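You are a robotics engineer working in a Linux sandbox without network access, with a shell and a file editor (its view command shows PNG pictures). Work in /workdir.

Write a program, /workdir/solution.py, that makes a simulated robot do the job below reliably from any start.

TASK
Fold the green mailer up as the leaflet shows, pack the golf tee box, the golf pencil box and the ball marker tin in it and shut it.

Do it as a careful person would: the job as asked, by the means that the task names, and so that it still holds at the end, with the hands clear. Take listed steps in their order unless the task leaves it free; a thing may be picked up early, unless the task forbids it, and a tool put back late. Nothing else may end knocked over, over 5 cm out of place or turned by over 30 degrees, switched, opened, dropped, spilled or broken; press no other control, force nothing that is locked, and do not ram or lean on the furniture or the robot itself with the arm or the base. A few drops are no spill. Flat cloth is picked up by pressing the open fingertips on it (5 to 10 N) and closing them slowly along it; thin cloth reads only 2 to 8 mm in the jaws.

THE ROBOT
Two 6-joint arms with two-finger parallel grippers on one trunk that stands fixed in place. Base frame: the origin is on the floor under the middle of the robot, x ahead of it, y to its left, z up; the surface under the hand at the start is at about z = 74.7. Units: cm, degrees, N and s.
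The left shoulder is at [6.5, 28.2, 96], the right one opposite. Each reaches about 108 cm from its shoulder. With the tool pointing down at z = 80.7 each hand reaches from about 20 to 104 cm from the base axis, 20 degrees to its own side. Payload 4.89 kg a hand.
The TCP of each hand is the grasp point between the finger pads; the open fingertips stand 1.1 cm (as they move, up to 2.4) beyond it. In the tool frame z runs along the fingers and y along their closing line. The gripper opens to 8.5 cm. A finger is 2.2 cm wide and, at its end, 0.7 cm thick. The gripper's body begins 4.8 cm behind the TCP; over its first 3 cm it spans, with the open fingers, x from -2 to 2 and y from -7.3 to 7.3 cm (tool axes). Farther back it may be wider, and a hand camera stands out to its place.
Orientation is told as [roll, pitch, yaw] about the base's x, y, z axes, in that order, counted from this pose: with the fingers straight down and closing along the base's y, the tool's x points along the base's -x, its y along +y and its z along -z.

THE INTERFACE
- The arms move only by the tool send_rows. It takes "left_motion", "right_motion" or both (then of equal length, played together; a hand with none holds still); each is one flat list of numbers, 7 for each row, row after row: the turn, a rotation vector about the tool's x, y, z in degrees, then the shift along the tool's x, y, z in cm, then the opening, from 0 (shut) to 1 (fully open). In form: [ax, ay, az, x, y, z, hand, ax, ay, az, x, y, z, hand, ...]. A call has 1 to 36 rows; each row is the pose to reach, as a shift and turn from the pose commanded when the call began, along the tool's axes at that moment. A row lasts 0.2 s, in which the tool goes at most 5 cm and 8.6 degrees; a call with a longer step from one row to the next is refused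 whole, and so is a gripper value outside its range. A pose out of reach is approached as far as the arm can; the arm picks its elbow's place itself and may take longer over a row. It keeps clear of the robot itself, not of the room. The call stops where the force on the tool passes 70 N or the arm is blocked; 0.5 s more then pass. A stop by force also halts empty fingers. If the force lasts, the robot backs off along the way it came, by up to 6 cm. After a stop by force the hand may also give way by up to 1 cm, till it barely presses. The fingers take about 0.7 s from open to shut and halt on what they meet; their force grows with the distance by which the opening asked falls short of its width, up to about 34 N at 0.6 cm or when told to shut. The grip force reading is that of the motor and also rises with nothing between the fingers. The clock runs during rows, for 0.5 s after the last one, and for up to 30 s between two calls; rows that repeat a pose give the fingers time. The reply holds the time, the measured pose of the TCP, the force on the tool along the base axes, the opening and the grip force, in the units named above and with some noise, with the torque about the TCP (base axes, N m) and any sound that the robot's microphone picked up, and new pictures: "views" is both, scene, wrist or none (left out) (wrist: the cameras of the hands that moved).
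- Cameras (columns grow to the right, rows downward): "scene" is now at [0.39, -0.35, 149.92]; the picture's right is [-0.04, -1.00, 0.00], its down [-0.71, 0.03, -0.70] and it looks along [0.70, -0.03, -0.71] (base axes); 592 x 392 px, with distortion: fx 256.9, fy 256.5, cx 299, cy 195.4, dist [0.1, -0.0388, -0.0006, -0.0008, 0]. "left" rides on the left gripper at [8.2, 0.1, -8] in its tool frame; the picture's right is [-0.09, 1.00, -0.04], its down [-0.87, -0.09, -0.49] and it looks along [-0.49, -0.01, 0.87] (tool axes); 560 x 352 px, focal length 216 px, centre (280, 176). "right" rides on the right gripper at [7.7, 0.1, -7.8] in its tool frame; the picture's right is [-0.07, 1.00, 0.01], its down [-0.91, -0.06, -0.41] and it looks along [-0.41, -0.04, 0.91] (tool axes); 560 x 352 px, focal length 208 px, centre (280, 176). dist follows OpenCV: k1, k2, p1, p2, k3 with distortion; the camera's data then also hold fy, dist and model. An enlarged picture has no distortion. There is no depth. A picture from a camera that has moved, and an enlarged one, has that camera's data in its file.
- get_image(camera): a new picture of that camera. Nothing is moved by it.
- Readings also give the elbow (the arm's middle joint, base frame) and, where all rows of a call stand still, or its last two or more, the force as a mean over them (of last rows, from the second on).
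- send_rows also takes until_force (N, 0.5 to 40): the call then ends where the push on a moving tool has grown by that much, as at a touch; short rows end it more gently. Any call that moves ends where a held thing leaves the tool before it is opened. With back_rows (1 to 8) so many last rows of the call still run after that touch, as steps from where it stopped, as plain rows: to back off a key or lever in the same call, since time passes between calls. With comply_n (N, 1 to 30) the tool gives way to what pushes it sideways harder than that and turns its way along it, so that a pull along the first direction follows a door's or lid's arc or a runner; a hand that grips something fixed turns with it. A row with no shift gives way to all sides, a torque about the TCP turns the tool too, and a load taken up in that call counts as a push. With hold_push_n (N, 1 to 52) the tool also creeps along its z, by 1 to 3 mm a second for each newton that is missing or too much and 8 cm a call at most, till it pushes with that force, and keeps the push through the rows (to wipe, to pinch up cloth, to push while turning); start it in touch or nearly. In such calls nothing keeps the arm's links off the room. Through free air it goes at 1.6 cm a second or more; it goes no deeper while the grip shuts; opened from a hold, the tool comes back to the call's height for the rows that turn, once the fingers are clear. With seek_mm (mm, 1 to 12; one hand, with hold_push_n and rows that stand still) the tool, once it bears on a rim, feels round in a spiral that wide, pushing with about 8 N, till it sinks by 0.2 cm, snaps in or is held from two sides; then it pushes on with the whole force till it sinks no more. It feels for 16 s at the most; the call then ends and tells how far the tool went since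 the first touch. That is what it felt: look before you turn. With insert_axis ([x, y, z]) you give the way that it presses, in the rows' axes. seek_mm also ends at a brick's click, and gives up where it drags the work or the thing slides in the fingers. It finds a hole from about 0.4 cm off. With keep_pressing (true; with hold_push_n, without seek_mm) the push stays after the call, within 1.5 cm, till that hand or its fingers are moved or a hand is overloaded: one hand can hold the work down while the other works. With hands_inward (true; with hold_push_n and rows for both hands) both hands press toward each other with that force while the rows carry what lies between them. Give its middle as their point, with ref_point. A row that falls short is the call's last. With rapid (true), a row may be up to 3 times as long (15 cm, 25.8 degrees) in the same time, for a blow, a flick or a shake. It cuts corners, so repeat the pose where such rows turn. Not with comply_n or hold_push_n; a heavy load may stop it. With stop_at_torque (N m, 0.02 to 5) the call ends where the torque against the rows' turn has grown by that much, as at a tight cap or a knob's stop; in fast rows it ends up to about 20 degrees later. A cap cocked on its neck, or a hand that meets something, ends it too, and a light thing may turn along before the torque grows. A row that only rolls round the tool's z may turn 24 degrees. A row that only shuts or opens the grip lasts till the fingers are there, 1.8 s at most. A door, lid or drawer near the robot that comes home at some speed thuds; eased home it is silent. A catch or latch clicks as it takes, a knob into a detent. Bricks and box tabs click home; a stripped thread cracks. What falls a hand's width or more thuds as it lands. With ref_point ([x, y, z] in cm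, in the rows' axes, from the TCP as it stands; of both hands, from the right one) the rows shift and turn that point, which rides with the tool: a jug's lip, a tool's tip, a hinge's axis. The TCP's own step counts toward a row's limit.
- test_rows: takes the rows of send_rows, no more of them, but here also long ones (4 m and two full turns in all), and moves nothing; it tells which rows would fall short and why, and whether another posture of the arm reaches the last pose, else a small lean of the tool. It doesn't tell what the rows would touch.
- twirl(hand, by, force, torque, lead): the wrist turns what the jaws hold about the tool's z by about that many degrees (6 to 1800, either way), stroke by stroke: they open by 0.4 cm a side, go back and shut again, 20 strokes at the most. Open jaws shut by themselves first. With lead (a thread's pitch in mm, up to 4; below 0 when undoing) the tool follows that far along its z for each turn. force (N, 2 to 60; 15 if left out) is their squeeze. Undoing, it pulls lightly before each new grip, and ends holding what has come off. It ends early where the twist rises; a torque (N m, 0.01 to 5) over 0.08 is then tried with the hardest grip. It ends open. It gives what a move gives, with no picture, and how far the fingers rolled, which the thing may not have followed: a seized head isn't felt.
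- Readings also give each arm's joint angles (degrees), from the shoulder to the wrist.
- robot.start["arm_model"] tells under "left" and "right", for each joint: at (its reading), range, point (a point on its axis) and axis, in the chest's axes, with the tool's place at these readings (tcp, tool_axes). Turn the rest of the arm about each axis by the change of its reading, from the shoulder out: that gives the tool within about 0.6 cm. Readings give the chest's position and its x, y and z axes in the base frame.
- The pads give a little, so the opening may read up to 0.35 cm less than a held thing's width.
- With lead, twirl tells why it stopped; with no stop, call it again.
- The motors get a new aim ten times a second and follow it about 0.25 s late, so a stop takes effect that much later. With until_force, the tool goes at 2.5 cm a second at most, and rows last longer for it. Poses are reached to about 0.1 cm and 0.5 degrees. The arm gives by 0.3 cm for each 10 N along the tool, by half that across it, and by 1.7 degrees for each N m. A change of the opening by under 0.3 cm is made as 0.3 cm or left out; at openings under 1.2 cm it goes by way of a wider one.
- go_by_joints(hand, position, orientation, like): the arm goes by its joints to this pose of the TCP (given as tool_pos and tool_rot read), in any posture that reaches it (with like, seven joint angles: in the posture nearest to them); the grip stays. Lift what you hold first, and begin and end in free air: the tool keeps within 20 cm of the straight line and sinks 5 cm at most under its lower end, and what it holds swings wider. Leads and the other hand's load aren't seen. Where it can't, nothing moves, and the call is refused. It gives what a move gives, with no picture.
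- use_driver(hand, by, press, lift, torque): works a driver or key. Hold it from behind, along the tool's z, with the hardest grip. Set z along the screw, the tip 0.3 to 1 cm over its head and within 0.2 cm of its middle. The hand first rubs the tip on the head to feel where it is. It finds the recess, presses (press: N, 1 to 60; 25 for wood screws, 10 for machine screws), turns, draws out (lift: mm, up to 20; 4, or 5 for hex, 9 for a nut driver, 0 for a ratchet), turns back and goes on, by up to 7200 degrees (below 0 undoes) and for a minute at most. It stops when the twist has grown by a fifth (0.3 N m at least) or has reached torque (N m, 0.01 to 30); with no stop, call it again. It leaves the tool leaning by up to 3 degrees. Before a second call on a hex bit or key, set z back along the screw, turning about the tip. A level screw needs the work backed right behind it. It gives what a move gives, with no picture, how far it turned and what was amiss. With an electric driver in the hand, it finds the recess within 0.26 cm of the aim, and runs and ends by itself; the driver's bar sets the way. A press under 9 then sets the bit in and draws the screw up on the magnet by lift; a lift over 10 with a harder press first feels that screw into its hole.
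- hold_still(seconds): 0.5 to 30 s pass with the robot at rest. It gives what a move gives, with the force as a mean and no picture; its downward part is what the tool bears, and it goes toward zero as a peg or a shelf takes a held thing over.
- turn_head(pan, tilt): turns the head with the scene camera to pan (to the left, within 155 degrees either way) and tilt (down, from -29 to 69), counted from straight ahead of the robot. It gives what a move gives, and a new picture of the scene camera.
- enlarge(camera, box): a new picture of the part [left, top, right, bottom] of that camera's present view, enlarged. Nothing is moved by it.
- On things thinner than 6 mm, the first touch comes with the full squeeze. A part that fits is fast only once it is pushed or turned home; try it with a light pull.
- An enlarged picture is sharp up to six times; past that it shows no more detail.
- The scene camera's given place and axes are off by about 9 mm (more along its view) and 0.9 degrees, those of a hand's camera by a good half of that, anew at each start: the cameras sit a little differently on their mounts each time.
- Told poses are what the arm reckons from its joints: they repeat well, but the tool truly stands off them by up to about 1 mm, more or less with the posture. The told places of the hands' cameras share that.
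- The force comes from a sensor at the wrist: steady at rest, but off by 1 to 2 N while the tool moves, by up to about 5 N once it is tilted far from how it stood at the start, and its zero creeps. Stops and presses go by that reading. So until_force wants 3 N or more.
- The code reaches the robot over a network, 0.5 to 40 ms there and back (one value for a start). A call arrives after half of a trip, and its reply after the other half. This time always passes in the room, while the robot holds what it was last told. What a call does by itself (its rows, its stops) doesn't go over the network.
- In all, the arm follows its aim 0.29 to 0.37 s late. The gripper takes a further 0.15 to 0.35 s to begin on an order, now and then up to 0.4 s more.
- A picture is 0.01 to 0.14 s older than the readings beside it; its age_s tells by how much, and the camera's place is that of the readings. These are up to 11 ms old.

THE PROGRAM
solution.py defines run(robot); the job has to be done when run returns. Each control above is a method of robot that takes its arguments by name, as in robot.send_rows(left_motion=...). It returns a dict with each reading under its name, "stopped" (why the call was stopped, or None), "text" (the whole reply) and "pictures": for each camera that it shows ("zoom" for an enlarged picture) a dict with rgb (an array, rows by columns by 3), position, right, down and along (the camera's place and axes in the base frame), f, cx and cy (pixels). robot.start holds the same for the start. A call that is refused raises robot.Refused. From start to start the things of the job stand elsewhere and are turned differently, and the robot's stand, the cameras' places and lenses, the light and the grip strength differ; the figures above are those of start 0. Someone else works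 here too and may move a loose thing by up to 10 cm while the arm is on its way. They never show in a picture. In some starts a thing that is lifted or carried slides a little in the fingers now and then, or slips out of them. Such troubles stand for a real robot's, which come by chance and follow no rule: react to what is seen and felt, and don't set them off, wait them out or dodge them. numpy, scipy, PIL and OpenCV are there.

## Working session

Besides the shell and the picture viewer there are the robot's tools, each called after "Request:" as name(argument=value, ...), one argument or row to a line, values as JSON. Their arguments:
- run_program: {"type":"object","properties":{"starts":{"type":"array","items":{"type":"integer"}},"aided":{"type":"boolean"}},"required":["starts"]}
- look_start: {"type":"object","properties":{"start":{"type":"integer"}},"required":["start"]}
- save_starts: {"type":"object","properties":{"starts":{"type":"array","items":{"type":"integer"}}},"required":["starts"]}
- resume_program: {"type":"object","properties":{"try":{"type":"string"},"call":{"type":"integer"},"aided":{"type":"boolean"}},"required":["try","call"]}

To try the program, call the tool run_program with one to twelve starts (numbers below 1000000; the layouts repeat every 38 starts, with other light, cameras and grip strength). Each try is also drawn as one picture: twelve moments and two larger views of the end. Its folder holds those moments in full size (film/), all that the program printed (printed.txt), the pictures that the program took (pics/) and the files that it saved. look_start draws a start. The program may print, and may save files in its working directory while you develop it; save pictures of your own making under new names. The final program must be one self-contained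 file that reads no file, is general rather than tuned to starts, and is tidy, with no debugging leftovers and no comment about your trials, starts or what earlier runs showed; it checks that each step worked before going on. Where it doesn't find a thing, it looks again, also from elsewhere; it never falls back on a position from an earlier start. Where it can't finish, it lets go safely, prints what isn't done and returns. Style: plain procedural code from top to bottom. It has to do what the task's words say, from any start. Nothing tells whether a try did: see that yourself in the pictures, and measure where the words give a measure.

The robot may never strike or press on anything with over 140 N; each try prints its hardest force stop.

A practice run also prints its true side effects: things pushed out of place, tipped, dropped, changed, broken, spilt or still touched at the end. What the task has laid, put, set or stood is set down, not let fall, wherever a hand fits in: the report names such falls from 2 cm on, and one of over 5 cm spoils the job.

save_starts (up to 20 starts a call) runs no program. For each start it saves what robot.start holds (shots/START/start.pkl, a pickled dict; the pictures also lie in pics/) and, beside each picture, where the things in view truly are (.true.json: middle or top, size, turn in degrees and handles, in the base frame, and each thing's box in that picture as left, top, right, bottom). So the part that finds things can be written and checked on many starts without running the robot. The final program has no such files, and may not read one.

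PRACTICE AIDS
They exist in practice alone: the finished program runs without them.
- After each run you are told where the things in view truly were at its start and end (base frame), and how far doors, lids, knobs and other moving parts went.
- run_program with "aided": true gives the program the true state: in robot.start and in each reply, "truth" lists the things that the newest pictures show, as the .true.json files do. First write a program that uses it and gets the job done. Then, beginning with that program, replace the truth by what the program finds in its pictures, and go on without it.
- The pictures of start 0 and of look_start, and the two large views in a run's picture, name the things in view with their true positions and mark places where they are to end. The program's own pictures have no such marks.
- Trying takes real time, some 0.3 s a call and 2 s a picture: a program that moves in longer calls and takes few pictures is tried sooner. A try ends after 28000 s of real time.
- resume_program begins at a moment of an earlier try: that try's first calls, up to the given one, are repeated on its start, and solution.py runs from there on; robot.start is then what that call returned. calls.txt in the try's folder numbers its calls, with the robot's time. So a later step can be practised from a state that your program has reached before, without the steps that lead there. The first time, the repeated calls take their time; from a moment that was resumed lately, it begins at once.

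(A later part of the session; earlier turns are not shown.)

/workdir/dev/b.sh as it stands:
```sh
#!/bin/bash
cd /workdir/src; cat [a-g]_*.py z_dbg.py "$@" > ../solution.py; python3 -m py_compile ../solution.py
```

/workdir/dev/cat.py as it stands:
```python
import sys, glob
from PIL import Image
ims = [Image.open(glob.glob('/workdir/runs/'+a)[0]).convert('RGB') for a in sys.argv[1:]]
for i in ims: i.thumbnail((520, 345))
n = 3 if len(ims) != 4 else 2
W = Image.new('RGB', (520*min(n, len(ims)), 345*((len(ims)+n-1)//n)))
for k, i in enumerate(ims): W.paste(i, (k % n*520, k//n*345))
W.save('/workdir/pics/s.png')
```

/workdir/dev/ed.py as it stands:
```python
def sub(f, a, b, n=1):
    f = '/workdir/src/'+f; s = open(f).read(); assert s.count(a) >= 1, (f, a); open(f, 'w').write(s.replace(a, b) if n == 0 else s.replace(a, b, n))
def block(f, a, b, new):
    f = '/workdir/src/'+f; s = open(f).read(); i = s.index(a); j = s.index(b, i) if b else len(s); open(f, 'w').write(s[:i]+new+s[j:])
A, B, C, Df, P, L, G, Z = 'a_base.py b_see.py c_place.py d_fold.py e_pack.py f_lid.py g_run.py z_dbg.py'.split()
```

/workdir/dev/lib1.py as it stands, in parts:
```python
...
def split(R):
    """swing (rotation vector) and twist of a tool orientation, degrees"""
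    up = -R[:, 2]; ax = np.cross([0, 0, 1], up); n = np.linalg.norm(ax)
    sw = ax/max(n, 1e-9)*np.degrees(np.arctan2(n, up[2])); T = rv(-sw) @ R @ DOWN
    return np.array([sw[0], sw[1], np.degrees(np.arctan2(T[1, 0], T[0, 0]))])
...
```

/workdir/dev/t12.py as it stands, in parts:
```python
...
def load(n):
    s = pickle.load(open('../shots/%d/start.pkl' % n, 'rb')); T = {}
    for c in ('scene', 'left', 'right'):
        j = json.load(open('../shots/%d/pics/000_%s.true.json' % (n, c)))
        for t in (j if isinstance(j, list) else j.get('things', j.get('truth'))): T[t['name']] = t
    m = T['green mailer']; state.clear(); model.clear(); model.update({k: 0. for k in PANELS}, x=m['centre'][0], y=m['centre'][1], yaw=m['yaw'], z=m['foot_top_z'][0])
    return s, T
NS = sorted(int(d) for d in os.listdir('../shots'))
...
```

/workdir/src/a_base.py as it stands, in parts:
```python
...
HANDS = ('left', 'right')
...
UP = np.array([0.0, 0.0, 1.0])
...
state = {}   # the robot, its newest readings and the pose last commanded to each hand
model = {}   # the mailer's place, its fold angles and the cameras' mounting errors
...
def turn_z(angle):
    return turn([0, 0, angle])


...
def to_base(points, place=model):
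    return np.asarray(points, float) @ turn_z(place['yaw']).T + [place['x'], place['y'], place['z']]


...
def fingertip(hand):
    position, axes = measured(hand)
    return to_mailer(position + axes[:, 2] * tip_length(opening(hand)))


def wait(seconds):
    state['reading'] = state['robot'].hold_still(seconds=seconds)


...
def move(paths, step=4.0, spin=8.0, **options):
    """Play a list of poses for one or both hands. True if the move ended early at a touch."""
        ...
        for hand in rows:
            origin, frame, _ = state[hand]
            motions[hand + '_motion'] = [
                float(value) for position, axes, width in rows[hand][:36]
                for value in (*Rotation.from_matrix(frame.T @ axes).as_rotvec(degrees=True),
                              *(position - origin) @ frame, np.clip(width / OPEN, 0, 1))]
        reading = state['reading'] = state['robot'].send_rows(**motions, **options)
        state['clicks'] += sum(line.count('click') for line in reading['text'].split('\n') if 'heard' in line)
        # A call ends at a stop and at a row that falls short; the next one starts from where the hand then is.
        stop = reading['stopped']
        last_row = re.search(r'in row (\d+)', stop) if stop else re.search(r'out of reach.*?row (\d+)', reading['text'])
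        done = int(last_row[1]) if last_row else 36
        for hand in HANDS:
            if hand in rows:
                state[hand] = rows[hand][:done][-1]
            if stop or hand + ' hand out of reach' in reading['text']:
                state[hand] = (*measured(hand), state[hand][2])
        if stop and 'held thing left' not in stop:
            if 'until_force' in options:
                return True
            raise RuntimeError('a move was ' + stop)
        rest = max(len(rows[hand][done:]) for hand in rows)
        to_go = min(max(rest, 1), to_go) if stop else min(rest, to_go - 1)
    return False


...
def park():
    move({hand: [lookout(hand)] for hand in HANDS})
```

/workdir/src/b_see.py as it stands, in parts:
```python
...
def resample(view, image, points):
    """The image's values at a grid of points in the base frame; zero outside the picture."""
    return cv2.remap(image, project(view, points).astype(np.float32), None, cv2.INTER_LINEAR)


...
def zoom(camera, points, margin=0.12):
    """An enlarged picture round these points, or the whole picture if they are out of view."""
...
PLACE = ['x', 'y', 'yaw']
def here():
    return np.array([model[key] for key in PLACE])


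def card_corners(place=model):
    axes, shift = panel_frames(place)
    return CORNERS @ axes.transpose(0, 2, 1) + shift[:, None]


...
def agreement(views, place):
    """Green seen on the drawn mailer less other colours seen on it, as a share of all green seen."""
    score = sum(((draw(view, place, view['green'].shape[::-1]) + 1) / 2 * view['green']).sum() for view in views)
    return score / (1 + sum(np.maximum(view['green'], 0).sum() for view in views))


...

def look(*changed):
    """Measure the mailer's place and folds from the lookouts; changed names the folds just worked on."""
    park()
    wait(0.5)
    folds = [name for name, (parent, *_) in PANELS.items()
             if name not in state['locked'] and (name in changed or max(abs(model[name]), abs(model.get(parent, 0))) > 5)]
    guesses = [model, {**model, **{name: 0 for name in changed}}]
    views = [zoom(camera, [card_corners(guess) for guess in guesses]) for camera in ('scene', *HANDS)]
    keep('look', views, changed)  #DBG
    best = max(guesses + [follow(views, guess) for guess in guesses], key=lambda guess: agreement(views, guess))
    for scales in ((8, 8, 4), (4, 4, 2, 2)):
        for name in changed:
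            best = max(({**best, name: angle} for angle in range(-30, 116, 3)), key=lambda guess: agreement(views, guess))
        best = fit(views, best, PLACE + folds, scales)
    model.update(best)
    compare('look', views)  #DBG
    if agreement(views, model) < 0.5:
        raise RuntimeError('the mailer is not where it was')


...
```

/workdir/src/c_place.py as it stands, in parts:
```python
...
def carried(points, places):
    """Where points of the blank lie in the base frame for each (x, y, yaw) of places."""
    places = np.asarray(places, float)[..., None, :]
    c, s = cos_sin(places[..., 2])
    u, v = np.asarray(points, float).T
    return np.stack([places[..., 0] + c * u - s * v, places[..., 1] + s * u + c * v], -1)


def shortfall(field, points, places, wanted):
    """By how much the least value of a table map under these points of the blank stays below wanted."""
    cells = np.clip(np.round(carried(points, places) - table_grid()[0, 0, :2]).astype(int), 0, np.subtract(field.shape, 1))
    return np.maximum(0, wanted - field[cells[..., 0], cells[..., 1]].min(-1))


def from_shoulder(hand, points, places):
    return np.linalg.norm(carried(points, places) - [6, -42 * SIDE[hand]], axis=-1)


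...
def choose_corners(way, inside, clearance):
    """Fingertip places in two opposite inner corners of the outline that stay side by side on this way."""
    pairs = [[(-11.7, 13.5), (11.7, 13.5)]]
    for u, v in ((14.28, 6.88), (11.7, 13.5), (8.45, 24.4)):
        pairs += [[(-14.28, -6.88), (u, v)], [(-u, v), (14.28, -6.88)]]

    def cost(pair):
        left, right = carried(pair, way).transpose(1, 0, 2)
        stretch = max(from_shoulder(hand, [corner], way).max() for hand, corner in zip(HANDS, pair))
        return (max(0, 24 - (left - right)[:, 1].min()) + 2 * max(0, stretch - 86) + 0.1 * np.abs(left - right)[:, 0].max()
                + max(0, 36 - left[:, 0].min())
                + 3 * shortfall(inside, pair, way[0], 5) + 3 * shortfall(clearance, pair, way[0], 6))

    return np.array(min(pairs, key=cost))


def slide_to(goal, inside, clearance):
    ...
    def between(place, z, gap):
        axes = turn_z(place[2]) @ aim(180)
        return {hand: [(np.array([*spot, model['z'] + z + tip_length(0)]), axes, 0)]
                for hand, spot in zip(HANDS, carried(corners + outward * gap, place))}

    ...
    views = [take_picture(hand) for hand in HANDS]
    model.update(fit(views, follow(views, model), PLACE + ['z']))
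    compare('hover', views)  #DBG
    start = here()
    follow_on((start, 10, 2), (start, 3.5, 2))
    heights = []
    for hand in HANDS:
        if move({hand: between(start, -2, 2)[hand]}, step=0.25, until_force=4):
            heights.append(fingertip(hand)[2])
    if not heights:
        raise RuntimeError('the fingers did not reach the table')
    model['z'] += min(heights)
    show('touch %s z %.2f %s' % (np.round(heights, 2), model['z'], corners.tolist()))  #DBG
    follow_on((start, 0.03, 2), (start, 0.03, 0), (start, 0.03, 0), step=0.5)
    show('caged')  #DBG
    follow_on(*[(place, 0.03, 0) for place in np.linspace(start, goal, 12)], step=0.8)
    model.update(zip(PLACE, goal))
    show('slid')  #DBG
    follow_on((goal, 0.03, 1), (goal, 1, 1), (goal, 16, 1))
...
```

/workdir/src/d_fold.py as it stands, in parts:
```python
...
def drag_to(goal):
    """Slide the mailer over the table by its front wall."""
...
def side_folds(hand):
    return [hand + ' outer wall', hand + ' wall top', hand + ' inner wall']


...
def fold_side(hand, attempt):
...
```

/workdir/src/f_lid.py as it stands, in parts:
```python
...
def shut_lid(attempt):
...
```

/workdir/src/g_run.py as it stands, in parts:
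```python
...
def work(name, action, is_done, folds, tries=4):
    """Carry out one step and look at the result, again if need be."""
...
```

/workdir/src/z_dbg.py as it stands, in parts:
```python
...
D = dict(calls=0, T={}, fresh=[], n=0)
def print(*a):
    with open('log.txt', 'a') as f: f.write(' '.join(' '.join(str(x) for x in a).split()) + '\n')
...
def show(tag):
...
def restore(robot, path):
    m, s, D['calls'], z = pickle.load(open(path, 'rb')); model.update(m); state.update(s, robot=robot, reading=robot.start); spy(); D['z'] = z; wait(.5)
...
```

View /workdir/pics/s.png

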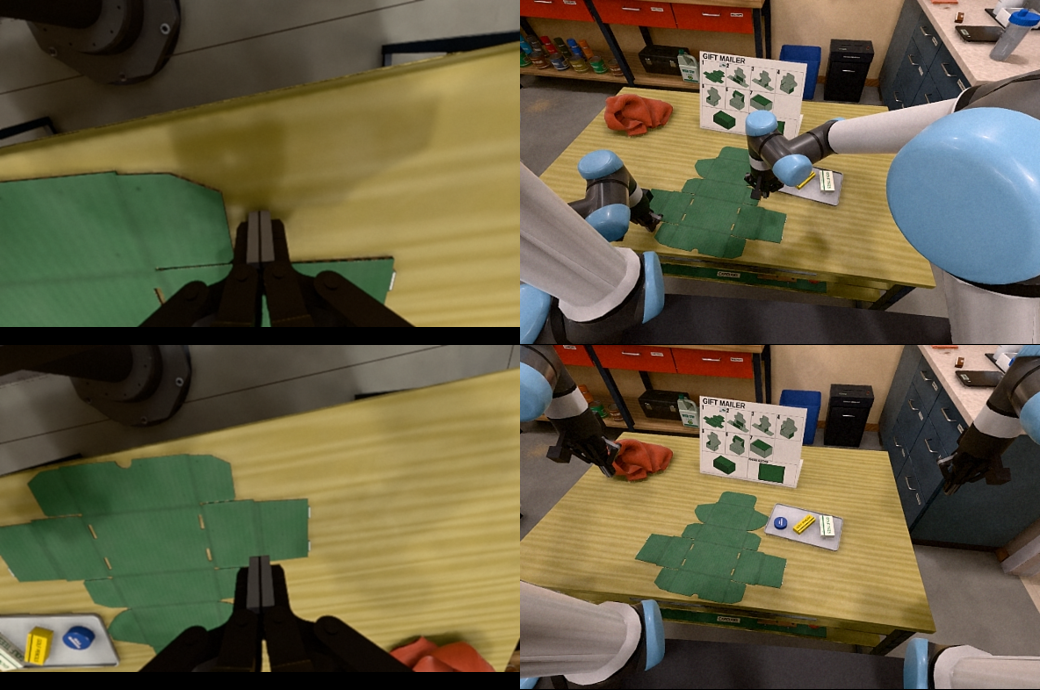

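```bash
cd /workdir/dev; python3 - <<'EOF'
from t12 import *
import re
R = []
for f in glob.glob('../runs/0[345]*/log.txt'):
    L = open(f).read().split('\n')
    for i, l in enumerate(L):
        if l.startswith('touch') and L[i-1].startswith('hover') and '[[' in l:
            p = eval(re.search(r'at (\S+)', L[i-1])[1]); c = eval(re.search(r'\[\[.*\]\]', l)[0])
            R.append((round(float(from_shoulder('left', c[:1], p)[0]), 1), f[8:-8], l[6:20], *[re.sub(r'#\d+ |[LR]0.00 | t0', '', x)[:44] for x in L[i+1:i+3]]))
print(len(R)); [print(*r) for r in sorted(R)[:9]]
print('lost:'); [print(*r) for r in sorted(R) if (m := re.search(r'M(\S+?),(\S+?),', r[-1])) and abs(float(m[1]))+abs(float(m[2])) > 1]
EOF
grep -A8 '== shut the lid' ../runs/053_start194/log.txt | cut -c1-150;  for d in ../runs/053*; do grep -E '^(tucked|shut )' $d/log.txt | sed -E 's/#[0-9]+ //; s/ t0.*//' | paste - -; done
```

```text
105
30.3 053_start162 [-0.64 3.54] z caged F-0,-3,6 F-0,1,-0 M-0.1,0.1,-0 STOPstopped in row 5 (left hand): the force 
31.1 053_start10 [0.43 0.42] z  caged F-3,-2,0 F3,2,-0 M-0.0,0.0,1 slid F-1,-1,-0 F3,-0,1 M-0.0,0.0,0
34.8 032_start1 [0.18 0.25] z  caged F-1,1,-0 F2,-2,3 M-0.0,-0.1,0 slid F0,0,-0 F3,-2,3 M0.0,-0.1,0
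34.9 031_start1 [0.14 0.19] z  caged F-7,4,0 F7,-6,2 M-0.0,-0.3,0 slid F-6,4,0 F7,-3,1 M0.0,-0.1,0
34.9 034_start1 [0.21 0.27] z  caged F-1,1,0 F2,-2,0 M0.0,-0.2,0 slid F0,1,0 F1,-1,-0 M0.0,0.0,0
35.1 039_start39 [0.57 0.55] z  caged F-4,2,0 F4,-2,1 M0.1,-0.3,1 slid F-3,0,0 F3,-1,1 M0.0,-0.1,0
38.0 049_start48 [-0.06 -0.03]  caged F-3,2,-0 F3,-3,0 M-0.0,0.2,0 slid F-3,1,-0 F2,-2,0 M0.0,0.0,0
38.5 035_start10 [0.19 0.17] z  caged F-2,1,0 F4,-2,1 M0.0,0.1,0 slid F-2,1,0 F3,-2,-0 M0.0,0.0,0
43.0 053_start162 [-0.45 -0.44]  caged F-2,2,-1 F3,-2,1 M-0.1,0.1,0 slid F1,-0,-1 F-0,-0,-0 M0.0,0.0,0
lost:
50.1 053_start162 [-0.65 -0.21]  caged F-5,1,-1 F3,1,6 M0.2,0.2,1 slid F1,0,-0 F3,-2,8 M2.5,-0.8,2
74.4 053_start82 [0.46 0.47] z  caged F-2,1,-0 F1,-1,2 M0.0,0.0,-0 slid F-2,1,-1 F2,2,8 M0.6,1.0,4
== shut the lid 0 #344
press [ 0.1 0.01 -0.05] #348 L0.00 F1,0,2 R0.00 F-1,-3,22 M0.1,-0.1,-0 t0 T=47
tucked #353 L7.05 F-0,-2,12 R0.00 F-0,0,4 M0.1,-0.1,-0 t0 L=61 T=121
shut 7.28 #356 L8.55 F-0,1,8 R0.00 F-1,-1,5 M0.1,-2.1,9 t0 L=91 T=88
look #364 t826 at 66.6,15.8,-72.5 ag 0.88 err 0.12,-0.01,-0.5 z0.09 L=99 RWT=84/94 RIW=95/86
tucked L7.21 F1,1,7 R0.00 F3,-1,18 M0.1,-0.0,0	shut 7.23 L8.50 F-1,1,2 R0.00 F3,-1,18 M0.0,-0.1,0
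tucked L7.12 F-2,-3,8 R0.00 F2,-0,18 M0.0,-0.1,-0	shut 7.22 L8.55 F-2,-0,4 R0.00 F2,-1,18 M0.0,-0.1,-0
tucked L7.24 F2,-1,8 R0.00 F-0,1,19 M0.1,-0.1,1	shut 7.24 L8.52 F-1,1,2 R0.00 F0,-0,19 M0.1,-0.1,1
tucked L7.05 F-0,-2,12 R0.00 F-0,0,4 M0.1,-0.1,-0	shut 7.28 L8.55 F-0,1,8 R0.00 F-1,-1,5 M0.1,-2.1,9
tucked L7.11 F-1,-1,9 R0.00 F-0,2,21 M0.1,-0.1,0	shut 7.22 L8.51 F-1,1,3 R0.00 F-0,2,22 M0.1,-0.1,0
tucked L7.15 F0,-2,10 R0.00 F-2,0,24 M0.0,-0.1,1	shut 7.30 L8.55 F-1,1,5 R0.00 F0,-0,25 M0.0,-0.1,1
tucked L7.15 F-1,-2,9 R0.00 F1,-1,16 M0.1,-0.1,0	shut 7.24 L8.51 F-0,1,3 R0.00 F1,-2,17 M0.1,-0.1,0
tucked L7.21 F0,-3,10 R0.00 F3,-1,17 M0.2,0.0,-0	shut 7.30 L8.56 F1,1,6 R0.00 F4,-2,17 M0.2,0.0,-0
tucked L7.13 F1,-3,9 R0.00 F0,3,19 M0.1,-0.2,-0	shut 7.22 L8.53 F-0,2,4 R0.00 F-0,3,20 M0.1,-0.2,-0
tucked L7.12 F-1,-2,9 R0.00 F1,-3,23 M0.1,-0.0,-1	shut 7.24 L8.53 F-0,0,3 R0.00 F2,-3,23 M0.1,-0.0,-1
```

```bash
cd /workdir/dev; python3 - <<'EOF'
exec(open('ed.py').read())
block(C, '        left, right = carried(pair, way)', '    return np.array(min(pairs', '''        apart = -np.diff(carried(pair, way), axis=1)[:, 0]
        radii = np.array([from_shoulder(hand, [corner], way) for hand, corner in zip(HANDS, pair)])
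        return (max(0, 24 - apart[:, 1].min()) + 0.1 * np.abs(apart[:, 0]).max()
                + 2 * max(0, radii.max() - 86) + 6 * max(0, 35 - radii.min())
                + 3 * shortfall(inside, pair, way[0], 5) + 3 * shortfall(clearance, pair, way[0], 6))

''')
sub(C, '''            heights.append(fingertip(hand)[2])
''', '''            heights.append(fingertip(hand)[2])
            move({hand: between(start, heights[-1] + 0.5, 2)[hand]})
''')
EOF
cat > r8.py <<'EOF'
def run(robot):
    restore(robot, '/workdir/runs/053_start194/st344.pkl')
    g = globals(); go0 = go
    def go1(hand, *path, **o):
        r = False
        for i in range(0, len(path), 4):
            r = go0(hand, *path[i:i+4], **o); show('. %s' % fingertip('right'))
            if r: break
        return r
    g['go'] = go1
    def sn():
        cv2.imwrite('x%d.png' % D['calls'], zoom('right', to_base([(8, -4, 7), (8, 4, 7), (5, 0, 9), (11, 0, 6)]))['rgb'][..., ::-1])
    g['snap'] = sn
    shut_lid(0)
EOF
./b.sh ../dev/r8.py
```

```text
(no output)
```

Request:
resume_program(
  try="053_start194",
  call=344,
  aided=true,
)

```text
start 194: the program ran to its end; ended at 829 s after 24 calls; force stops 0; side effects: none; picture: runs/055_start194/film.png
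truly, at the start (base frame, cm): green mailer middle [68.3, 25.2, 75.4], turned -108.0 degrees; golf tee box middle [79.4, -24.3, 76.5], turned 180.0 degrees; green mailer inside top [68.7, 25.1, 75.5], turned -108.0 degrees; golf pencil box middle [79.3, -16.6, 76.4], turned 152.0 degrees; ball marker tin middle [76.5, -9.2, 76.5], turned 99.0 degrees; gift tray middle [77.8, -16.8, 75.7], turned -4.0 degrees; green mailer front wall middle [59.5, 28.0, 75.4], turned to -0.0 degrees (shut 90.0, open 0.0); green mailer right front ear middle [56.2, 17.5, 75.4], turned to -0.0 degrees (shut 90.0, open 0.0); green mailer right inner wall middle [62.1, 5.7, 75.4], turned to 0.0 degrees (shut 90.0, open 0.0); green mailer right outer wall middle [64.5, 13.3, 75.4], turned to -0.0 degrees (shut 90.0, open 0.0); green mailer left front ear middle [62.9, 38.5, 75.4], turned to -0.0 degrees (shut 90.0, open 0.0); green mailer right wall top middle [63.3, 9.5, 75.4], turned to 0.0 degrees (shut 90.0, open 0.0); green mailer left outer wall middle [72.1, 37.1, 75.4], turned to -0.0 degrees (shut 90.0, open 0.0); green mailer back wall middle [77.2, 22.4, 75.4], turned to -0.0 degrees (shut 90.0, open 0.0); green mailer right back ear middle [73.7, 11.9, 75.4], turned to -0.0 degrees (shut 90.0, open 0.0); green mailer left wall top middle [73.3, 40.9, 75.4], turned to 0.0 degrees (shut 90.0, open 0.0)
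truly, at the end (base frame, cm): green mailer middle [64.0, 15.1, 75.4], turned -71.0 degrees; golf tee box middle [63.0, 19.8, 76.4], turned -160.0 degrees; green mailer inside top [64.4, 15.3, 75.5], turned -71.0 degrees; golf pencil box middle [65.0, 14.9, 76.3], turned -159.0 degrees; ball marker tin middle [68.4, 11.4, 76.4], turned 115.0 degrees; green mailer lid middle [64.0, 15.1, 82.4], turned to 91.4 degrees (shut 90.0, open 0.0); green mailer front wall middle [58.6, 13.2, 79.0], turned to 89.3 degrees (shut 90.0, open 0.0); green mailer tuck flap middle [58.9, 13.3, 78.9], turned to 88.3 degrees (shut 90.0, open 0.0); green mailer right wall top middle [66.8, 7.1, 82.7], turned to 93.8 degrees (shut 90.0, open 0.0); green mailer left wall top middle [61.1, 23.2, 82.7], turned to 86.1 degrees (shut 90.0, open 0.0); green mailer right lid wing middle [66.7, 7.9, 79.7], turned to 89.2 degrees (shut 90.0, open 0.0); green mailer left lid wing middle [61.6, 22.5, 79.7], turned to 89.2 degrees (shut 90.0, open 0.0); green mailer right front ear middle [63.8, 6.0, 78.9], turned to 89.5 degrees (shut 90.0, open 0.0); green mailer right inner wall middle [66.7, 7.4, 79.0], turned to 85.6 degrees (shut 90.0, open 0.0); green mailer back wall middle [69.2, 17.0, 79.0], turned to 91.0 degrees (shut 90.0, open 0.0); green mailer left inner wall middle [61.3, 22.8, 79.1], turned to 93.3 degrees (shut 90.0, open 0.0)
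truly, parts that move: green mailer front wall turns from 90 (shut) to 0 (open) degrees: -0 at the start, -0 to 142.9 on the way, 89.3 at the end; green mailer right front ear turns from 90 (shut) to 0 (open) degrees: -0 at the start, -17.4 to 147.7 on the way, 89.5 at the end; green mailer right inner wall turns from 90 (shut) to 0 (open) degrees: 0 at the start, 0 to 109.8 on the way, 85.6 at the end; green mailer right outer wall turns from 90 (shut) to 0 (open) degrees: -0 at the start, -0.1 to 90.3 on the way, 89.6 at the end; green mailer left front ear turns from 90 (shut) to 0 (open) degrees: -0 at the start, -17.4 to 148.5 on the way, 89.5 at the end; green mailer right wall top turns from 90 (shut) to 0 (open) degrees: 0 at the start, 0 to 97.7 on the way, 93.8 at the end; green mailer left outer wall turns from 90 (shut) to 0 (open) degrees: -0 at the start, -0 to 90.3 on the way, 89.6 at the end; green mailer back wall turns from 90 (shut) to 0 (open) degrees: -0 at the start, -0.7 to 152.2 on the way, 91 at the end
```

```bash
cd /workdir/dev; cut -c1-110 ../runs/055*/log.txt; ls ../runs/053_start194/pics | tail -8 | tr '\n' ' '; python3 cat.py '055*/x3*.png' $(ls ../runs/053_start194/pics/*zoom.png | tail -4 | head -1 | cut -c9-)
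```

```text
. [18.34 -0.01 17.78] #346 L0.00 F1,-0,2 R0.00 F-1,-1,1 M0.1,-0.1,-0 t0 T=47
. [ 8.47 -0.04 8.46] #347 L0.00 F1,-0,2 R0.00 F-1,0,1 M0.1,-0.1,-0 t0 T=47
. [8.45 0.04 7.93] #348 L0.00 F1,-0,2 R0.00 F-1,-4,16 M0.1,-0.1,-0 t0 T=47
. [8.46 0.04 7.91] #349 L0.00 F1,0,2 R0.00 F-1,-2,21 M0.1,-0.1,-0 t0 T=47
press [-0.02 0.04 0.01] #349 L0.00 F1,0,2 R0.00 F-1,-2,21 M0.1,-0.1,-0 t0 T=47
. [8.46 0.03 7.91] #350 L6.36 F-0,-0,1 R0.00 F-1,-3,22 M0.1,-0.1,-0 t0 T=47
. [8.46 0.04 7.9 ] #351 L6.36 F1,-0,1 R0.00 F-0,-3,21 M0.1,-0.1,-0 t0 T=54
. [8.5 0.05 7.86] #352 L6.36 F0,-0,2 R0.00 F0,-2,20 M0.1,-0.1,-0 t0 T=71 L=3
. [8.5 0.05 7.86] #353 L6.36 F-0,-1,3 R0.00 F0,-2,21 M0.1,-0.1,-0 t0 T=90 L=4
. [8.5 0.05 7.86] #354 L6.36 F-0,-1,3 R0.00 F0,-2,21 M0.1,-0.1,-0 t0 T=110 L=5
. [8.5 0.05 7.86] #355 L5.01 F0,1,4 R0.00 F0,-2,20 M0.1,-0.1,-0 t0 T=117 L=12
. [8.52 0.09 7.92] #357 L4.91 F0,0,6 R0.00 F-0,0,3 M0.1,-0.1,-0 t0 T=120 L=24
. [8.52 0.08 7.92] #358 L5.01 F0,1,7 R0.00 F-0,-0,3 M0.1,-0.1,-0 t0 T=122 L=36
. [8.52 0.07 7.91] #359 L5.53 F-0,-0,6 R0.00 F-0,-0,2 M0.1,-0.2,-0 t0 T=121 L=40
. [8.52 0.07 7.91] #360 L6.04 F0,-0,9 R0.00 F-0,-0,2 M0.1,-0.2,-0 t0 T=122 L=51
. [8.53 0.01 7.97] #361 L6.92 F-1,-3,16 R0.00 F-0,-0,2 M0.1,-0.2,-0 t0 T=125 L=57
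tucked #361 L6.92 F-1,-3,16 R0.00 F-0,-0,2 M0.1,-0.2,-0 t0 T=125 L=57
. [8.54 0.1 7.92] #363 L8.52 F-0,3,4 R0.00 F-1,-2,4 M0.3,-3.6,12 t0 T=101 L=76
. [8.51 0.13 7.88] #364 L8.52 F0,1,3 R0.00 F-1,-1,1 M0.3,-4.7,11 t0 T=96 L=83
. [8.52 0.12 7.89] #365 L8.55 F-0,1,9 R0.00 F-1,-1,1 M0.3,-4.7,11 t0 T=88 L=91
shut 7.38 #365 L8.55 F-0,1,9 R0.00 F-1,-1,1 M0.3,-4.7,11 t0 T=88 L=91
. [8.52 0.14 7.87] #367 L8.52 F-0,-0,0 R0.00 F-1,-1,1 M0.3,-4.7,11 t0 T=88 L=91
. [18.35 -0.07 17.75] #368 L8.52 F0,-0,0 R0.00 F-1,-0,1 M0.3,-4.7,11 t0 T=88 L=91
400_zoom.json 400_zoom.png 408_zoom.json 408_zoom.png 409_zoom.json 409_zoom.png 410_zoom.json 410_zoom.png 
```

View /workdir/pics/s.png

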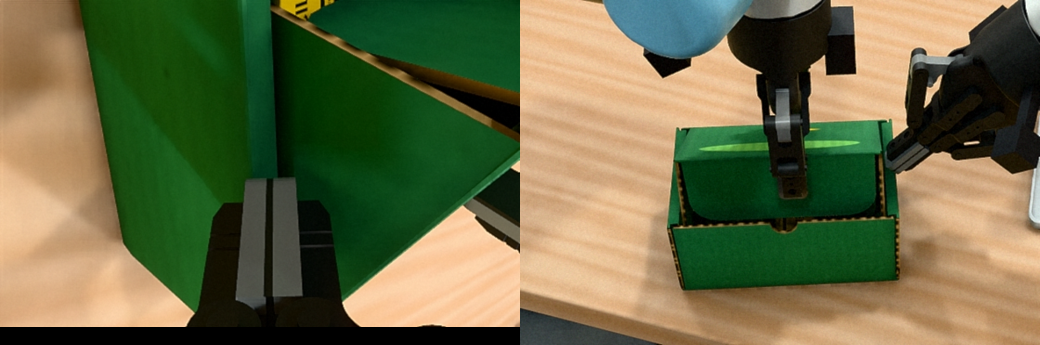

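```bash
cd /workdir/dev; python3 - <<'EOF'
exec(open('ed.py').read())
sub(A, '''            if stop or hand + ' hand out of reach' in reading['text']:
''', '''            if stop or hand + ' hand out of reach' in reading['text']:
                whole.setdefault(hand, [state[hand]])
''')
sub(A, "the next one starts from where the hand then is.", "the next one starts from where the hands then are.")
EOF
cat > r8.py <<'EOF'
def run(robot):
    restore(robot, '/workdir/runs/053_start194/st344.pkl'); shut_lid(0); look('lid', 'tuck')
EOF
./b.sh ../dev/r8.py; sed -n '/^def move/,/^def go/p' ../src/a_base.py
```

```text
def move(paths, step=4.0, spin=8.0, **options):
    """Play a list of poses for one or both hands. True if the move ended early at a touch."""
    whole = in_rows(paths, step, spin)
    log_rows(whole)  #DBG
    to_go = max(map(len, whole.values()))
    while to_go:
        rows = in_rows({hand: whole[hand][-to_go:] for hand in whole}, 1.01 * step, 1.01 * spin)
        motions = {}
        for hand in rows:
            origin, frame, _ = state[hand]
            motions[hand + '_motion'] = [
                float(value) for position, axes, width in rows[hand][:36]
                for value in (*Rotation.from_matrix(frame.T @ axes).as_rotvec(degrees=True),
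                              *(position - origin) @ frame, np.clip(width / OPEN, 0, 1))]
        reading = state['reading'] = state['robot'].send_rows(**motions, **options)
        state['clicks'] += sum(line.count('click') for line in reading['text'].split('\n') if 'heard' in line)
        # A call ends at a stop and at a row that falls short; the next one starts from where the hands then are.
        stop = reading['stopped']
        last_row = re.search(r'in row (\d+)', stop) if stop else re.search(r'out of reach.*?row (\d+)', reading['text'])
        done = int(last_row[1]) if last_row else 36
        for hand in HANDS:
            if hand in rows:
                state[hand] = rows[hand][:done][-1]
            if stop or hand + ' hand out of reach' in reading['text']:
                whole.setdefault(hand, [state[hand]])
                state[hand] = (*measured(hand), state[hand][2])
        if stop and 'held thing left' not in stop:
            if 'until_force' in options:
                return True
            raise RuntimeError('a move was ' + stop)
        rest = max(len(rows[hand][done:]) for hand in rows)
        to_go = min(max(rest, 1), to_go) if stop else min(rest, to_go - 1)
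    return False


def go(hand, *path, **options):
```

Request:
resume_program(
  try="053_start194",
  call=344,
  aided=true,
)

```text
start 194: the program ran to its end; ended at 826 s after 20 calls; force stops 0; side effects: none; picture: runs/056_start194/film.png
truly, at the start (base frame, cm): green mailer middle [68.3, 25.2, 75.4], turned -108.0 degrees; golf tee box middle [79.4, -24.3, 76.5], turned 180.0 degrees; green mailer inside top [68.7, 25.1, 75.5], turned -108.0 degrees; golf pencil box middle [79.3, -16.6, 76.4], turned 152.0 degrees; ball marker tin middle [76.5, -9.2, 76.5], turned 99.0 degrees; gift tray middle [77.8, -16.8, 75.7], turned -4.0 degrees; green mailer front wall middle [59.5, 28.0, 75.4], turned to -0.0 degrees (shut 90.0, open 0.0); green mailer right front ear middle [56.2, 17.5, 75.4], turned to -0.0 degrees (shut 90.0, open 0.0); green mailer right inner wall middle [62.1, 5.7, 75.4], turned to 0.0 degrees (shut 90.0, open 0.0); green mailer right outer wall middle [64.5, 13.3, 75.4], turned to -0.0 degrees (shut 90.0, open 0.0); green mailer left front ear middle [62.9, 38.5, 75.4], turned to -0.0 degrees (shut 90.0, open 0.0); green mailer right wall top middle [63.3, 9.5, 75.4], turned to 0.0 degrees (shut 90.0, open 0.0); green mailer left outer wall middle [72.1, 37.1, 75.4], turned to -0.0 degrees (shut 90.0, open 0.0); green mailer back wall middle [77.2, 22.4, 75.4], turned to -0.0 degrees (shut 90.0, open 0.0); green mailer right back ear middle [73.7, 11.9, 75.4], turned to -0.0 degrees (shut 90.0, open 0.0); green mailer left wall top middle [73.3, 40.9, 75.4], turned to 0.0 degrees (shut 90.0, open 0.0)
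truly, at the end (base frame, cm): green mailer middle [68.5, 16.0, 75.4], turned -82.0 degrees; golf tee box middle [68.3, 20.7, 76.4], turned -172.0 degrees; green mailer inside top [68.9, 16.1, 75.5], turned -82.0 degrees; golf pencil box middle [69.4, 15.7, 76.3], turned -172.0 degrees; ball marker tin middle [72.0, 11.7, 76.4], turned 102.0 degrees; green mailer right wall top middle [69.7, 7.6, 82.7], turned to 93.9 degrees (shut 90.0, open 0.0); green mailer left wall top middle [67.3, 24.4, 82.7], turned to 86.2 degrees (shut 90.0, open 0.0); green mailer right lid wing middle [69.8, 8.4, 79.7], turned to 89.3 degrees (shut 90.0, open 0.0); green mailer right outer wall middle [69.7, 7.2, 79.1], turned to 89.6 degrees (shut 90.0, open 0.0); green mailer left lid wing middle [67.6, 23.7, 79.7], turned to 89.2 degrees (shut 90.0, open 0.0); green mailer left outer wall middle [67.2, 24.8, 79.1], turned to 89.6 degrees (shut 90.0, open 0.0); green mailer right inner wall middle [69.6, 8.0, 79.0], turned to 85.5 degrees (shut 90.0, open 0.0); green mailer left inner wall middle [67.3, 24.1, 79.1], turned to 93.3 degrees (shut 90.0, open 0.0); gift tray middle [77.8, -16.8, 75.8], turned -4.0 degrees; green mailer lid middle [68.5, 16.0, 82.4], turned to 91.4 degrees (shut 90.0, open 0.0); green mailer back wall middle [74.0, 16.8, 79.0], turned to 91.0 degrees (shut 90.0, open 0.0)
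truly, parts that move: green mailer front wall turns from 90 (shut) to 0 (open) degrees: -0 at the start, -0 to 90 on the way, 89.3 at the end; green mailer right front ear turns from 90 (shut) to 0 (open) degrees: -0 at the start, -0 to 90 on the way, 89.5 at the end; green mailer right inner wall turns from 90 (shut) to 0 (open) degrees: 0 at the start, 0 to 85.5 on the way, 85.5 at the end; green mailer right outer wall turns from 90 (shut) to 0 (open) degrees: -0 at the start, -0 to 90.3 on the way, 89.6 at the end; green mailer left front ear turns from 90 (shut) to 0 (open) degrees: -0 at the start, -0 to 89.5 on the way, 89.5 at the end; green mailer right wall top turns from 90 (shut) to 0 (open) degrees: 0 at the start, 0 to 93.9 on the way, 93.9 at the end; green mailer left outer wall turns from 90 (shut) to 0 (open) degrees: -0 at the start, -0 to 89.6 on the way, 89.6 at the end; green mailer back wall turns from 90 (shut) to 0 (open) degrees: -0 at the start, -0 to 91 on the way, 91 at the end
```

```bash
cd /workdir/dev; cut -c1-130 ../runs/056*/log.txt
```

```text
press [-0.02 0.04 0.02] #349 L0.00 F1,0,2 R0.00 F-0,-3,22 M0.1,-0.1,-0 t0 T=47
tucked #353 L6.99 F-0,-3,12 R0.00 F0,-1,20 M0.1,-0.1,-0 t0 T=124 L=57
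shut 7.22 #356 L8.52 F-0,-0,5 R0.00 F-0,-2,20 M0.1,-0.1,-0 t0 T=88 L=91
look #364 t826 at 68.5,16.1,-81.4 ag 0.87 err 0.13,-0.03,-0.6 z0.09 L=99/91 T=84 RWT=84/94 RIW=95/86
```

```bash
cd /workdir; ls pics | head -30 | tr '\n' ' '; ls runs/001*/pics runs/002*/pics | grep png | tr '\n' ' '
```

```text
all.png m.png s.png 000_left.png 000_right.png 000_scene.png 001_zoom.png 002_zoom.png 003_zoom.png 004_zoom.png 005_zoom.png ls: cannot access 'runs/001*/pics': No such file or directory
```

```bash
cd /workdir/dev; python3 - <<'EOF'
from t12 import *
ims = []
for n in NS:
    s, T = load(n); L = T.get('mailer leaflet')
    if not L: continue
    v = dict(s['pictures']['scene'], camera='scene'); c = np.array(L['centre']); a = turn_z(L['yaw'])
    dn, al = np.mgrid[-14:14:.25, -22:22:.25]
    g = c + al[..., None]*a[:, 0] - dn[..., None]*(UP*.97+a[:, 1]*.25); im = resample(v, v['rgb'], g)
    if (im.max(2) < 45).mean() < .03: ims.append(cv2.putText(im.copy(), str(n), (130, 12), 0, .4, (255, 0, 0)))
print(len(ims)); ims = ims[:18]; ims += [ims[0]*0]*(-len(ims) % 6)
top = np.vstack([np.hstack(ims[i:i+6]) for i in range(0, len(ims), 6)])[..., ::-1]
z = [cv2.imread(f) for f in sorted(glob.glob('../runs/002*/pics/00[12]_zoom.png'))]
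z = np.hstack([cv2.resize(i, (528, 350)) for i in z])
cv2.imwrite('../pics/s.png', np.vstack([z, top]))
EOF
```

```text
3
```

View /workdir/pics/s.png

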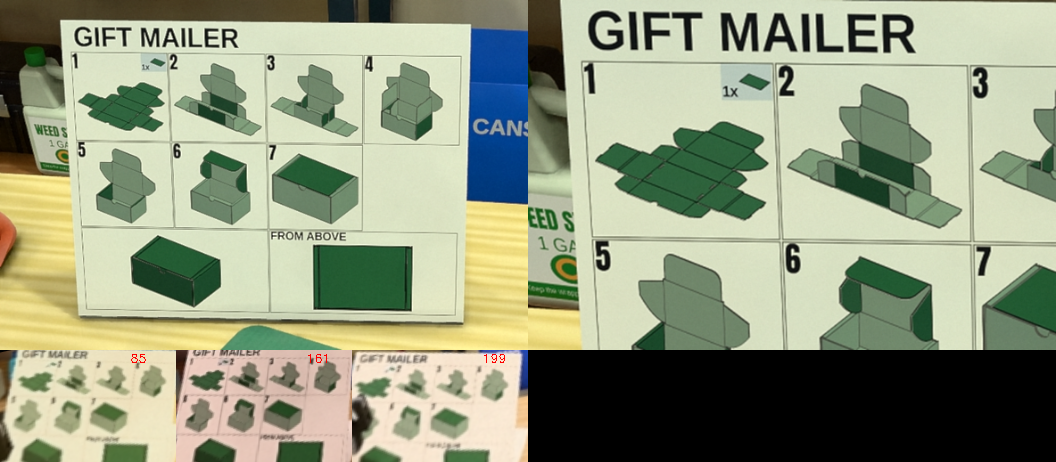

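```bash
cd /workdir/dev; python3 - <<'EOF'
exec(open('ed.py').read())
sub(B, '''def look(*changed):
    """Measure the mailer's place and folds from the lookouts; changed names the folds just worked on."""
    park()
    wait(0.5)
''', '''def measure(changed, margin):
    """Fit the mailer's place and folds to pictures from the head and the lookouts; returns how well they agree."""
    park()
    wait(0.5)
''')
sub(B, "[card_corners(guess) for guess in guesses]) for camera", "[card_corners(guess) for guess in guesses], margin) for camera")
sub(B, '''    if agreement(views, model) < 0.5:
        raise RuntimeError('the mailer is not where it was')
''', '''    return agreement(views, model)


def look(*changed):
    """Measure the mailer, in wider pictures if it is not where it was; changed names the folds just worked on."""
    before = here()
    if measure(changed, 0.12) < 0.55:
        model.update(zip(PLACE, before))
        measure(changed, 0.6)
    elif np.linalg.norm((here() - before)[:2]) < 4:
        return
    if measure(changed, 0.12) < 0.4:
        raise RuntimeError('the mailer was not found again')
''')
EOF
grep -E '^look' ../runs/053_start82/log.txt | cut -c1-12 | tr '\n' ' '
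cat > r8.py <<'EOF'
def offsets(*ch):
    for d in ((10, 0, 0), (-7, 7, 15), (0, -10, -20), (-9, -4, 0)):
        m = dict(model); print('--', d); model.update(zip(PLACE, here()+d))
        try: look(*ch)
        except RuntimeError as e: print(e)
        model.update(m)
def run(robot):
    restore(robot, '/workdir/runs/053_start194/st126.pkl'); state['stage'] = 'sides'; offsets()
    look(); drag_to(np.array([74, 33, -84.])); look()
    for hand in ('right', 'left'):
        work('lock the %s side' % hand, lambda attempt: fold_side(hand, attempt), lambda: hand + ' inner wall' in state['locked'], side_folds(hand))
    offsets('left wing')
EOF
./b.sh ../dev/r8.py
```

```text
look #42 t91 look #79 t20 look #89 t22 look #107 t2 look #125 t3 look #158 t4 look #186 t4 look #196 t4 look #226 t5 look #262 t5 look #295 t6 look #309 t6 look #323 t7 look #339 t7 look #359 t8 
```

Request:
resume_program(
  try="053_start194",
  call=126,
  aided=true,
)

```text
start 194: the program ran to its end; ended at 593 s after 167 calls; force stops 0; side effects: none; picture: runs/057_start194/film.png
truly, at the start (base frame, cm): green mailer middle [68.3, 25.2, 75.4], turned -108.0 degrees; golf tee box middle [79.4, -24.3, 76.5], turned 180.0 degrees; green mailer inside top [68.7, 25.1, 75.5], turned -108.0 degrees; golf pencil box middle [79.3, -16.6, 76.4], turned 152.0 degrees; ball marker tin middle [76.5, -9.2, 76.5], turned 99.0 degrees; gift tray middle [77.8, -16.8, 75.7], turned -4.0 degrees; green mailer front wall middle [59.5, 28.0, 75.4], turned to -0.0 degrees (shut 90.0, open 0.0); green mailer right front ear middle [56.2, 17.5, 75.4], turned to -0.0 degrees (shut 90.0, open 0.0); green mailer right inner wall middle [62.1, 5.7, 75.4], turned to 0.0 degrees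 (shut 90.0, open 0.0); green mailer right outer wall middle [64.5, 13.3, 75.4], turned to -0.0 degrees (shut 90.0, open 0.0); green mailer left front ear middle [62.9, 38.5, 75.4], turned to -0.0 degrees (shut 90.0, open 0.0); green mailer right wall top middle [63.3, 9.5, 75.4], turned to 0.0 degrees (shut 90.0, open 0.0); green mailer left outer wall middle [72.1, 37.1, 75.4], turned to -0.0 degrees (shut 90.0, open 0.0); green mailer back wall middle [77.2, 22.4, 75.4], turned to -0.0 degrees (shut 90.0, open 0.0); green mailer right back ear middle [73.7, 11.9, 75.4], turned to -0.0 degrees (shut 90.0, open 0.0); green mailer left wall top middle [73.3, 40.9, 75.4], turned to 0.0 degrees (shut 90.0, open 0.0)
truly, at the end (base frame, cm): green mailer middle [70.3, 24.0, 75.4], turned -87.0 degrees; golf tee box middle [79.4, -24.3, 76.5], turned 180.0 degrees; green mailer inside top [70.7, 24.1, 75.5], turned -87.0 degrees; golf pencil box middle [79.3, -16.6, 76.4], turned 152.0 degrees; ball marker tin middle [76.5, -9.2, 76.5], turned 99.0 degrees; green mailer right lid wing middle [76.7, 14.0, 88.1], turned to 0.1 degrees (shut 90.0, open 0.0); green mailer left lid wing middle [75.5, 34.8, 88.1], turned to -0.0 degrees (shut 90.0, open 0.0); green mailer tuck flap middle [76.2, 24.4, 96.9], turned to 0.6 degrees (shut 90.0, open 0.0); green mailer right wall top middle [70.7, 15.5, 82.7], turned to 86.0 degrees (shut 90.0, open 0.0); green mailer left wall top middle [69.8, 32.5, 82.7], turned to 90.0 degrees (shut 90.0, open 0.0); green mailer lid middle [76.1, 24.4, 88.2], turned to -0.2 degrees (shut 90.0, open 0.0); green mailer right outer wall middle [70.8, 15.2, 79.1], turned to 89.6 degrees (shut 90.0, open 0.0); green mailer left outer wall middle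 [69.8, 32.9, 79.1], turned to 89.6 degrees (shut 90.0, open 0.0); green mailer right inner wall middle [70.7, 15.9, 79.1], turned to 93.5 degrees (shut 90.0, open 0.0); green mailer right back ear middle [73.9, 15.7, 78.9], turned to 89.5 degrees (shut 90.0, open 0.0); green mailer right front ear middle [67.6, 15.4, 78.9], turned to 89.5 degrees (shut 90.0, open 0.0)
truly, parts that move: green mailer front wall turns from 90 (shut) to 0 (open) degrees: -0 at the start, -0 to 142.9 on the way, 89.9 at the end; green mailer right front ear turns from 90 (shut) to 0 (open) degrees: -0 at the start, -17.4 to 147.7 on the way, 89.5 at the end; green mailer right inner wall turns from 90 (shut) to 0 (open) degrees: 0 at the start, 0 to 109.5 on the way, 93.5 at the end; green mailer right outer wall turns from 90 (shut) to 0 (open) degrees: -0 at the start, -0.1 to 90.3 on the way, 89.6 at the end; green mailer left front ear turns from 90 (shut) to 0 (open) degrees: -0 at the start, -17.4 to 148.5 on the way, 89.5 at the end; green mailer right wall top turns from 90 (shut) to 0 (open) degrees: 0 at the start, 0 to 97.4 on the way, 86 at the end; green mailer left outer wall turns from 90 (shut) to 0 (open) degrees: -0 at the start, -0 to 90.3 on the way, 89.6 at the end; green mailer back wall turns from 90 (shut) to 0 (open) degrees: -0 at the start, -0.7 to 152.2 on the way, 89.3 at the end
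```

```bash
cd /workdir/dev; grep -E '^(look|--|==|>>.*short|the|STOP|move|lock)' ../runs/057*/log.txt | cut -c1-150
```

```text
-- (10, 0, 0)
look #132 t347 at 70.3,24.2,-86.5 ag 0.91 err 0.08,-0.06,-0.5 z0.09 BW=82 LFE=92/87 LBE=83/82 RBE=84/83
look #137 t353 at 70.3,24.2,-86.4 ag 0.95 err 0.10,-0.09,-0.6 z0.09 BW=82 LFE=92/87 LBE=83/82 RBE=84/83
-- (-7, 7, 15)
look #142 t356 at 70.3,24.3,-86.5 ag 0.88 err 0.17,-0.12,-0.5 z0.09 BW=81/83 LBE=84 RBE=85/83
look #147 t362 at 70.3,24.2,-86.4 ag 0.95 err 0.10,-0.08,-0.6 z0.09 BW=82 LFE=92/87 LBE=83/82 RBE=84/83
-- (0, -10, -20)
look #152 t366 at 70.3,24.1,-86.4 ag 0.93 err 0.02,-0.06,-0.6 z0.09 BW=83/83 LBE=83/82 RBE=85
look #157 t372 at 70.3,24.2,-86.4 ag 0.95 err 0.10,-0.08,-0.6 z0.09 BW=82 LFE=92/87 LBE=83/82 RBE=84/83
-- (-9, -4, 0)
look #162 t376 at 70.3,24.2,-86.4 ag 0.91 err 0.12,-0.12,-0.6 z0.09 BW=82 LFE=92/87 LBE=83/82 RBE=84
look #167 t381 at 70.3,24.2,-86.4 ag 0.95 err 0.10,-0.08,-0.6 z0.09 BW=82 LFE=93/87 LBE=84/82 RBE=84/83
look #172 t385 at 70.3,24.2,-86.4 ag 0.95 err 0.10,-0.08,-0.6 z0.09 BW=82 LFE=92/87 LBE=84/82 RBE=84/83
look #182 t408 at 74.0,33.1,-83.4 ag 0.95 err 0.18,-0.02,-0.6 z0.09 BW=80 LFE=93/87 LBE=83/82 RBE=84/83
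== move the mailer 0 #182
look #192 t431 at 70.1,24.1,-87.4 ag 0.95 err 0.18,-0.11,-0.6 z0.09 BW=79 LFE=92/87 LBE=83/82 RBE=84/83
== lock the right side 0 #192
look #225 t496 at 70.3,24.2,-86.9 ag 0.94 err 0.23,-0.17,-0.1 z0.09 LBE=84/82
== lock the left side 0 #225
look #253 t552 at 70.4,24.2,-86.5 ag 0.94 err 0.19,-0.14,-0.5 z0.09 LWT=84/90
-- (10, 0, 0)
look #258 t556 at 70.4,24.2,-86.5 ag 0.90 err 0.17,-0.15,-0.5 z0.09 LWT=84/90 LIW=95/89
look #263 t561 at 70.4,24.2,-86.3 ag 0.94 err 0.18,-0.12,-0.7 z0.09 LWT=84/90
-- (-7, 7, 15)
look #268 t566 at 70.5,24.3,-86.5 ag 0.92 err 0.26,-0.19,-0.5 z0.09 LWT=84
look #273 t572 at 70.4,24.2,-86.3 ag 0.94 err 0.18,-0.12,-0.7 z0.09 LWT=84/90
-- (0, -10, -20)
look #278 t577 at 70.4,24.2,-86.1 ag 0.93 err 0.15,-0.06,-0.9 z0.09 LWT=84/90 LIW=95/89
look #283 t582 at 70.4,24.2,-86.3 ag 0.94 err 0.19,-0.12,-0.7 z0.09 LWT=84/90 LIW=95/89
-- (-9, -4, 0)
look #288 t587 at 70.4,24.2,-86.2 ag 0.94 err 0.20,-0.13,-0.8 z0.09 LWT=84/90 LIW=95/89
look #293 t593 at 70.4,24.2,-86.3 ag 0.94 err 0.17,-0.13,-0.7 z0.09 LWT=84/90
```

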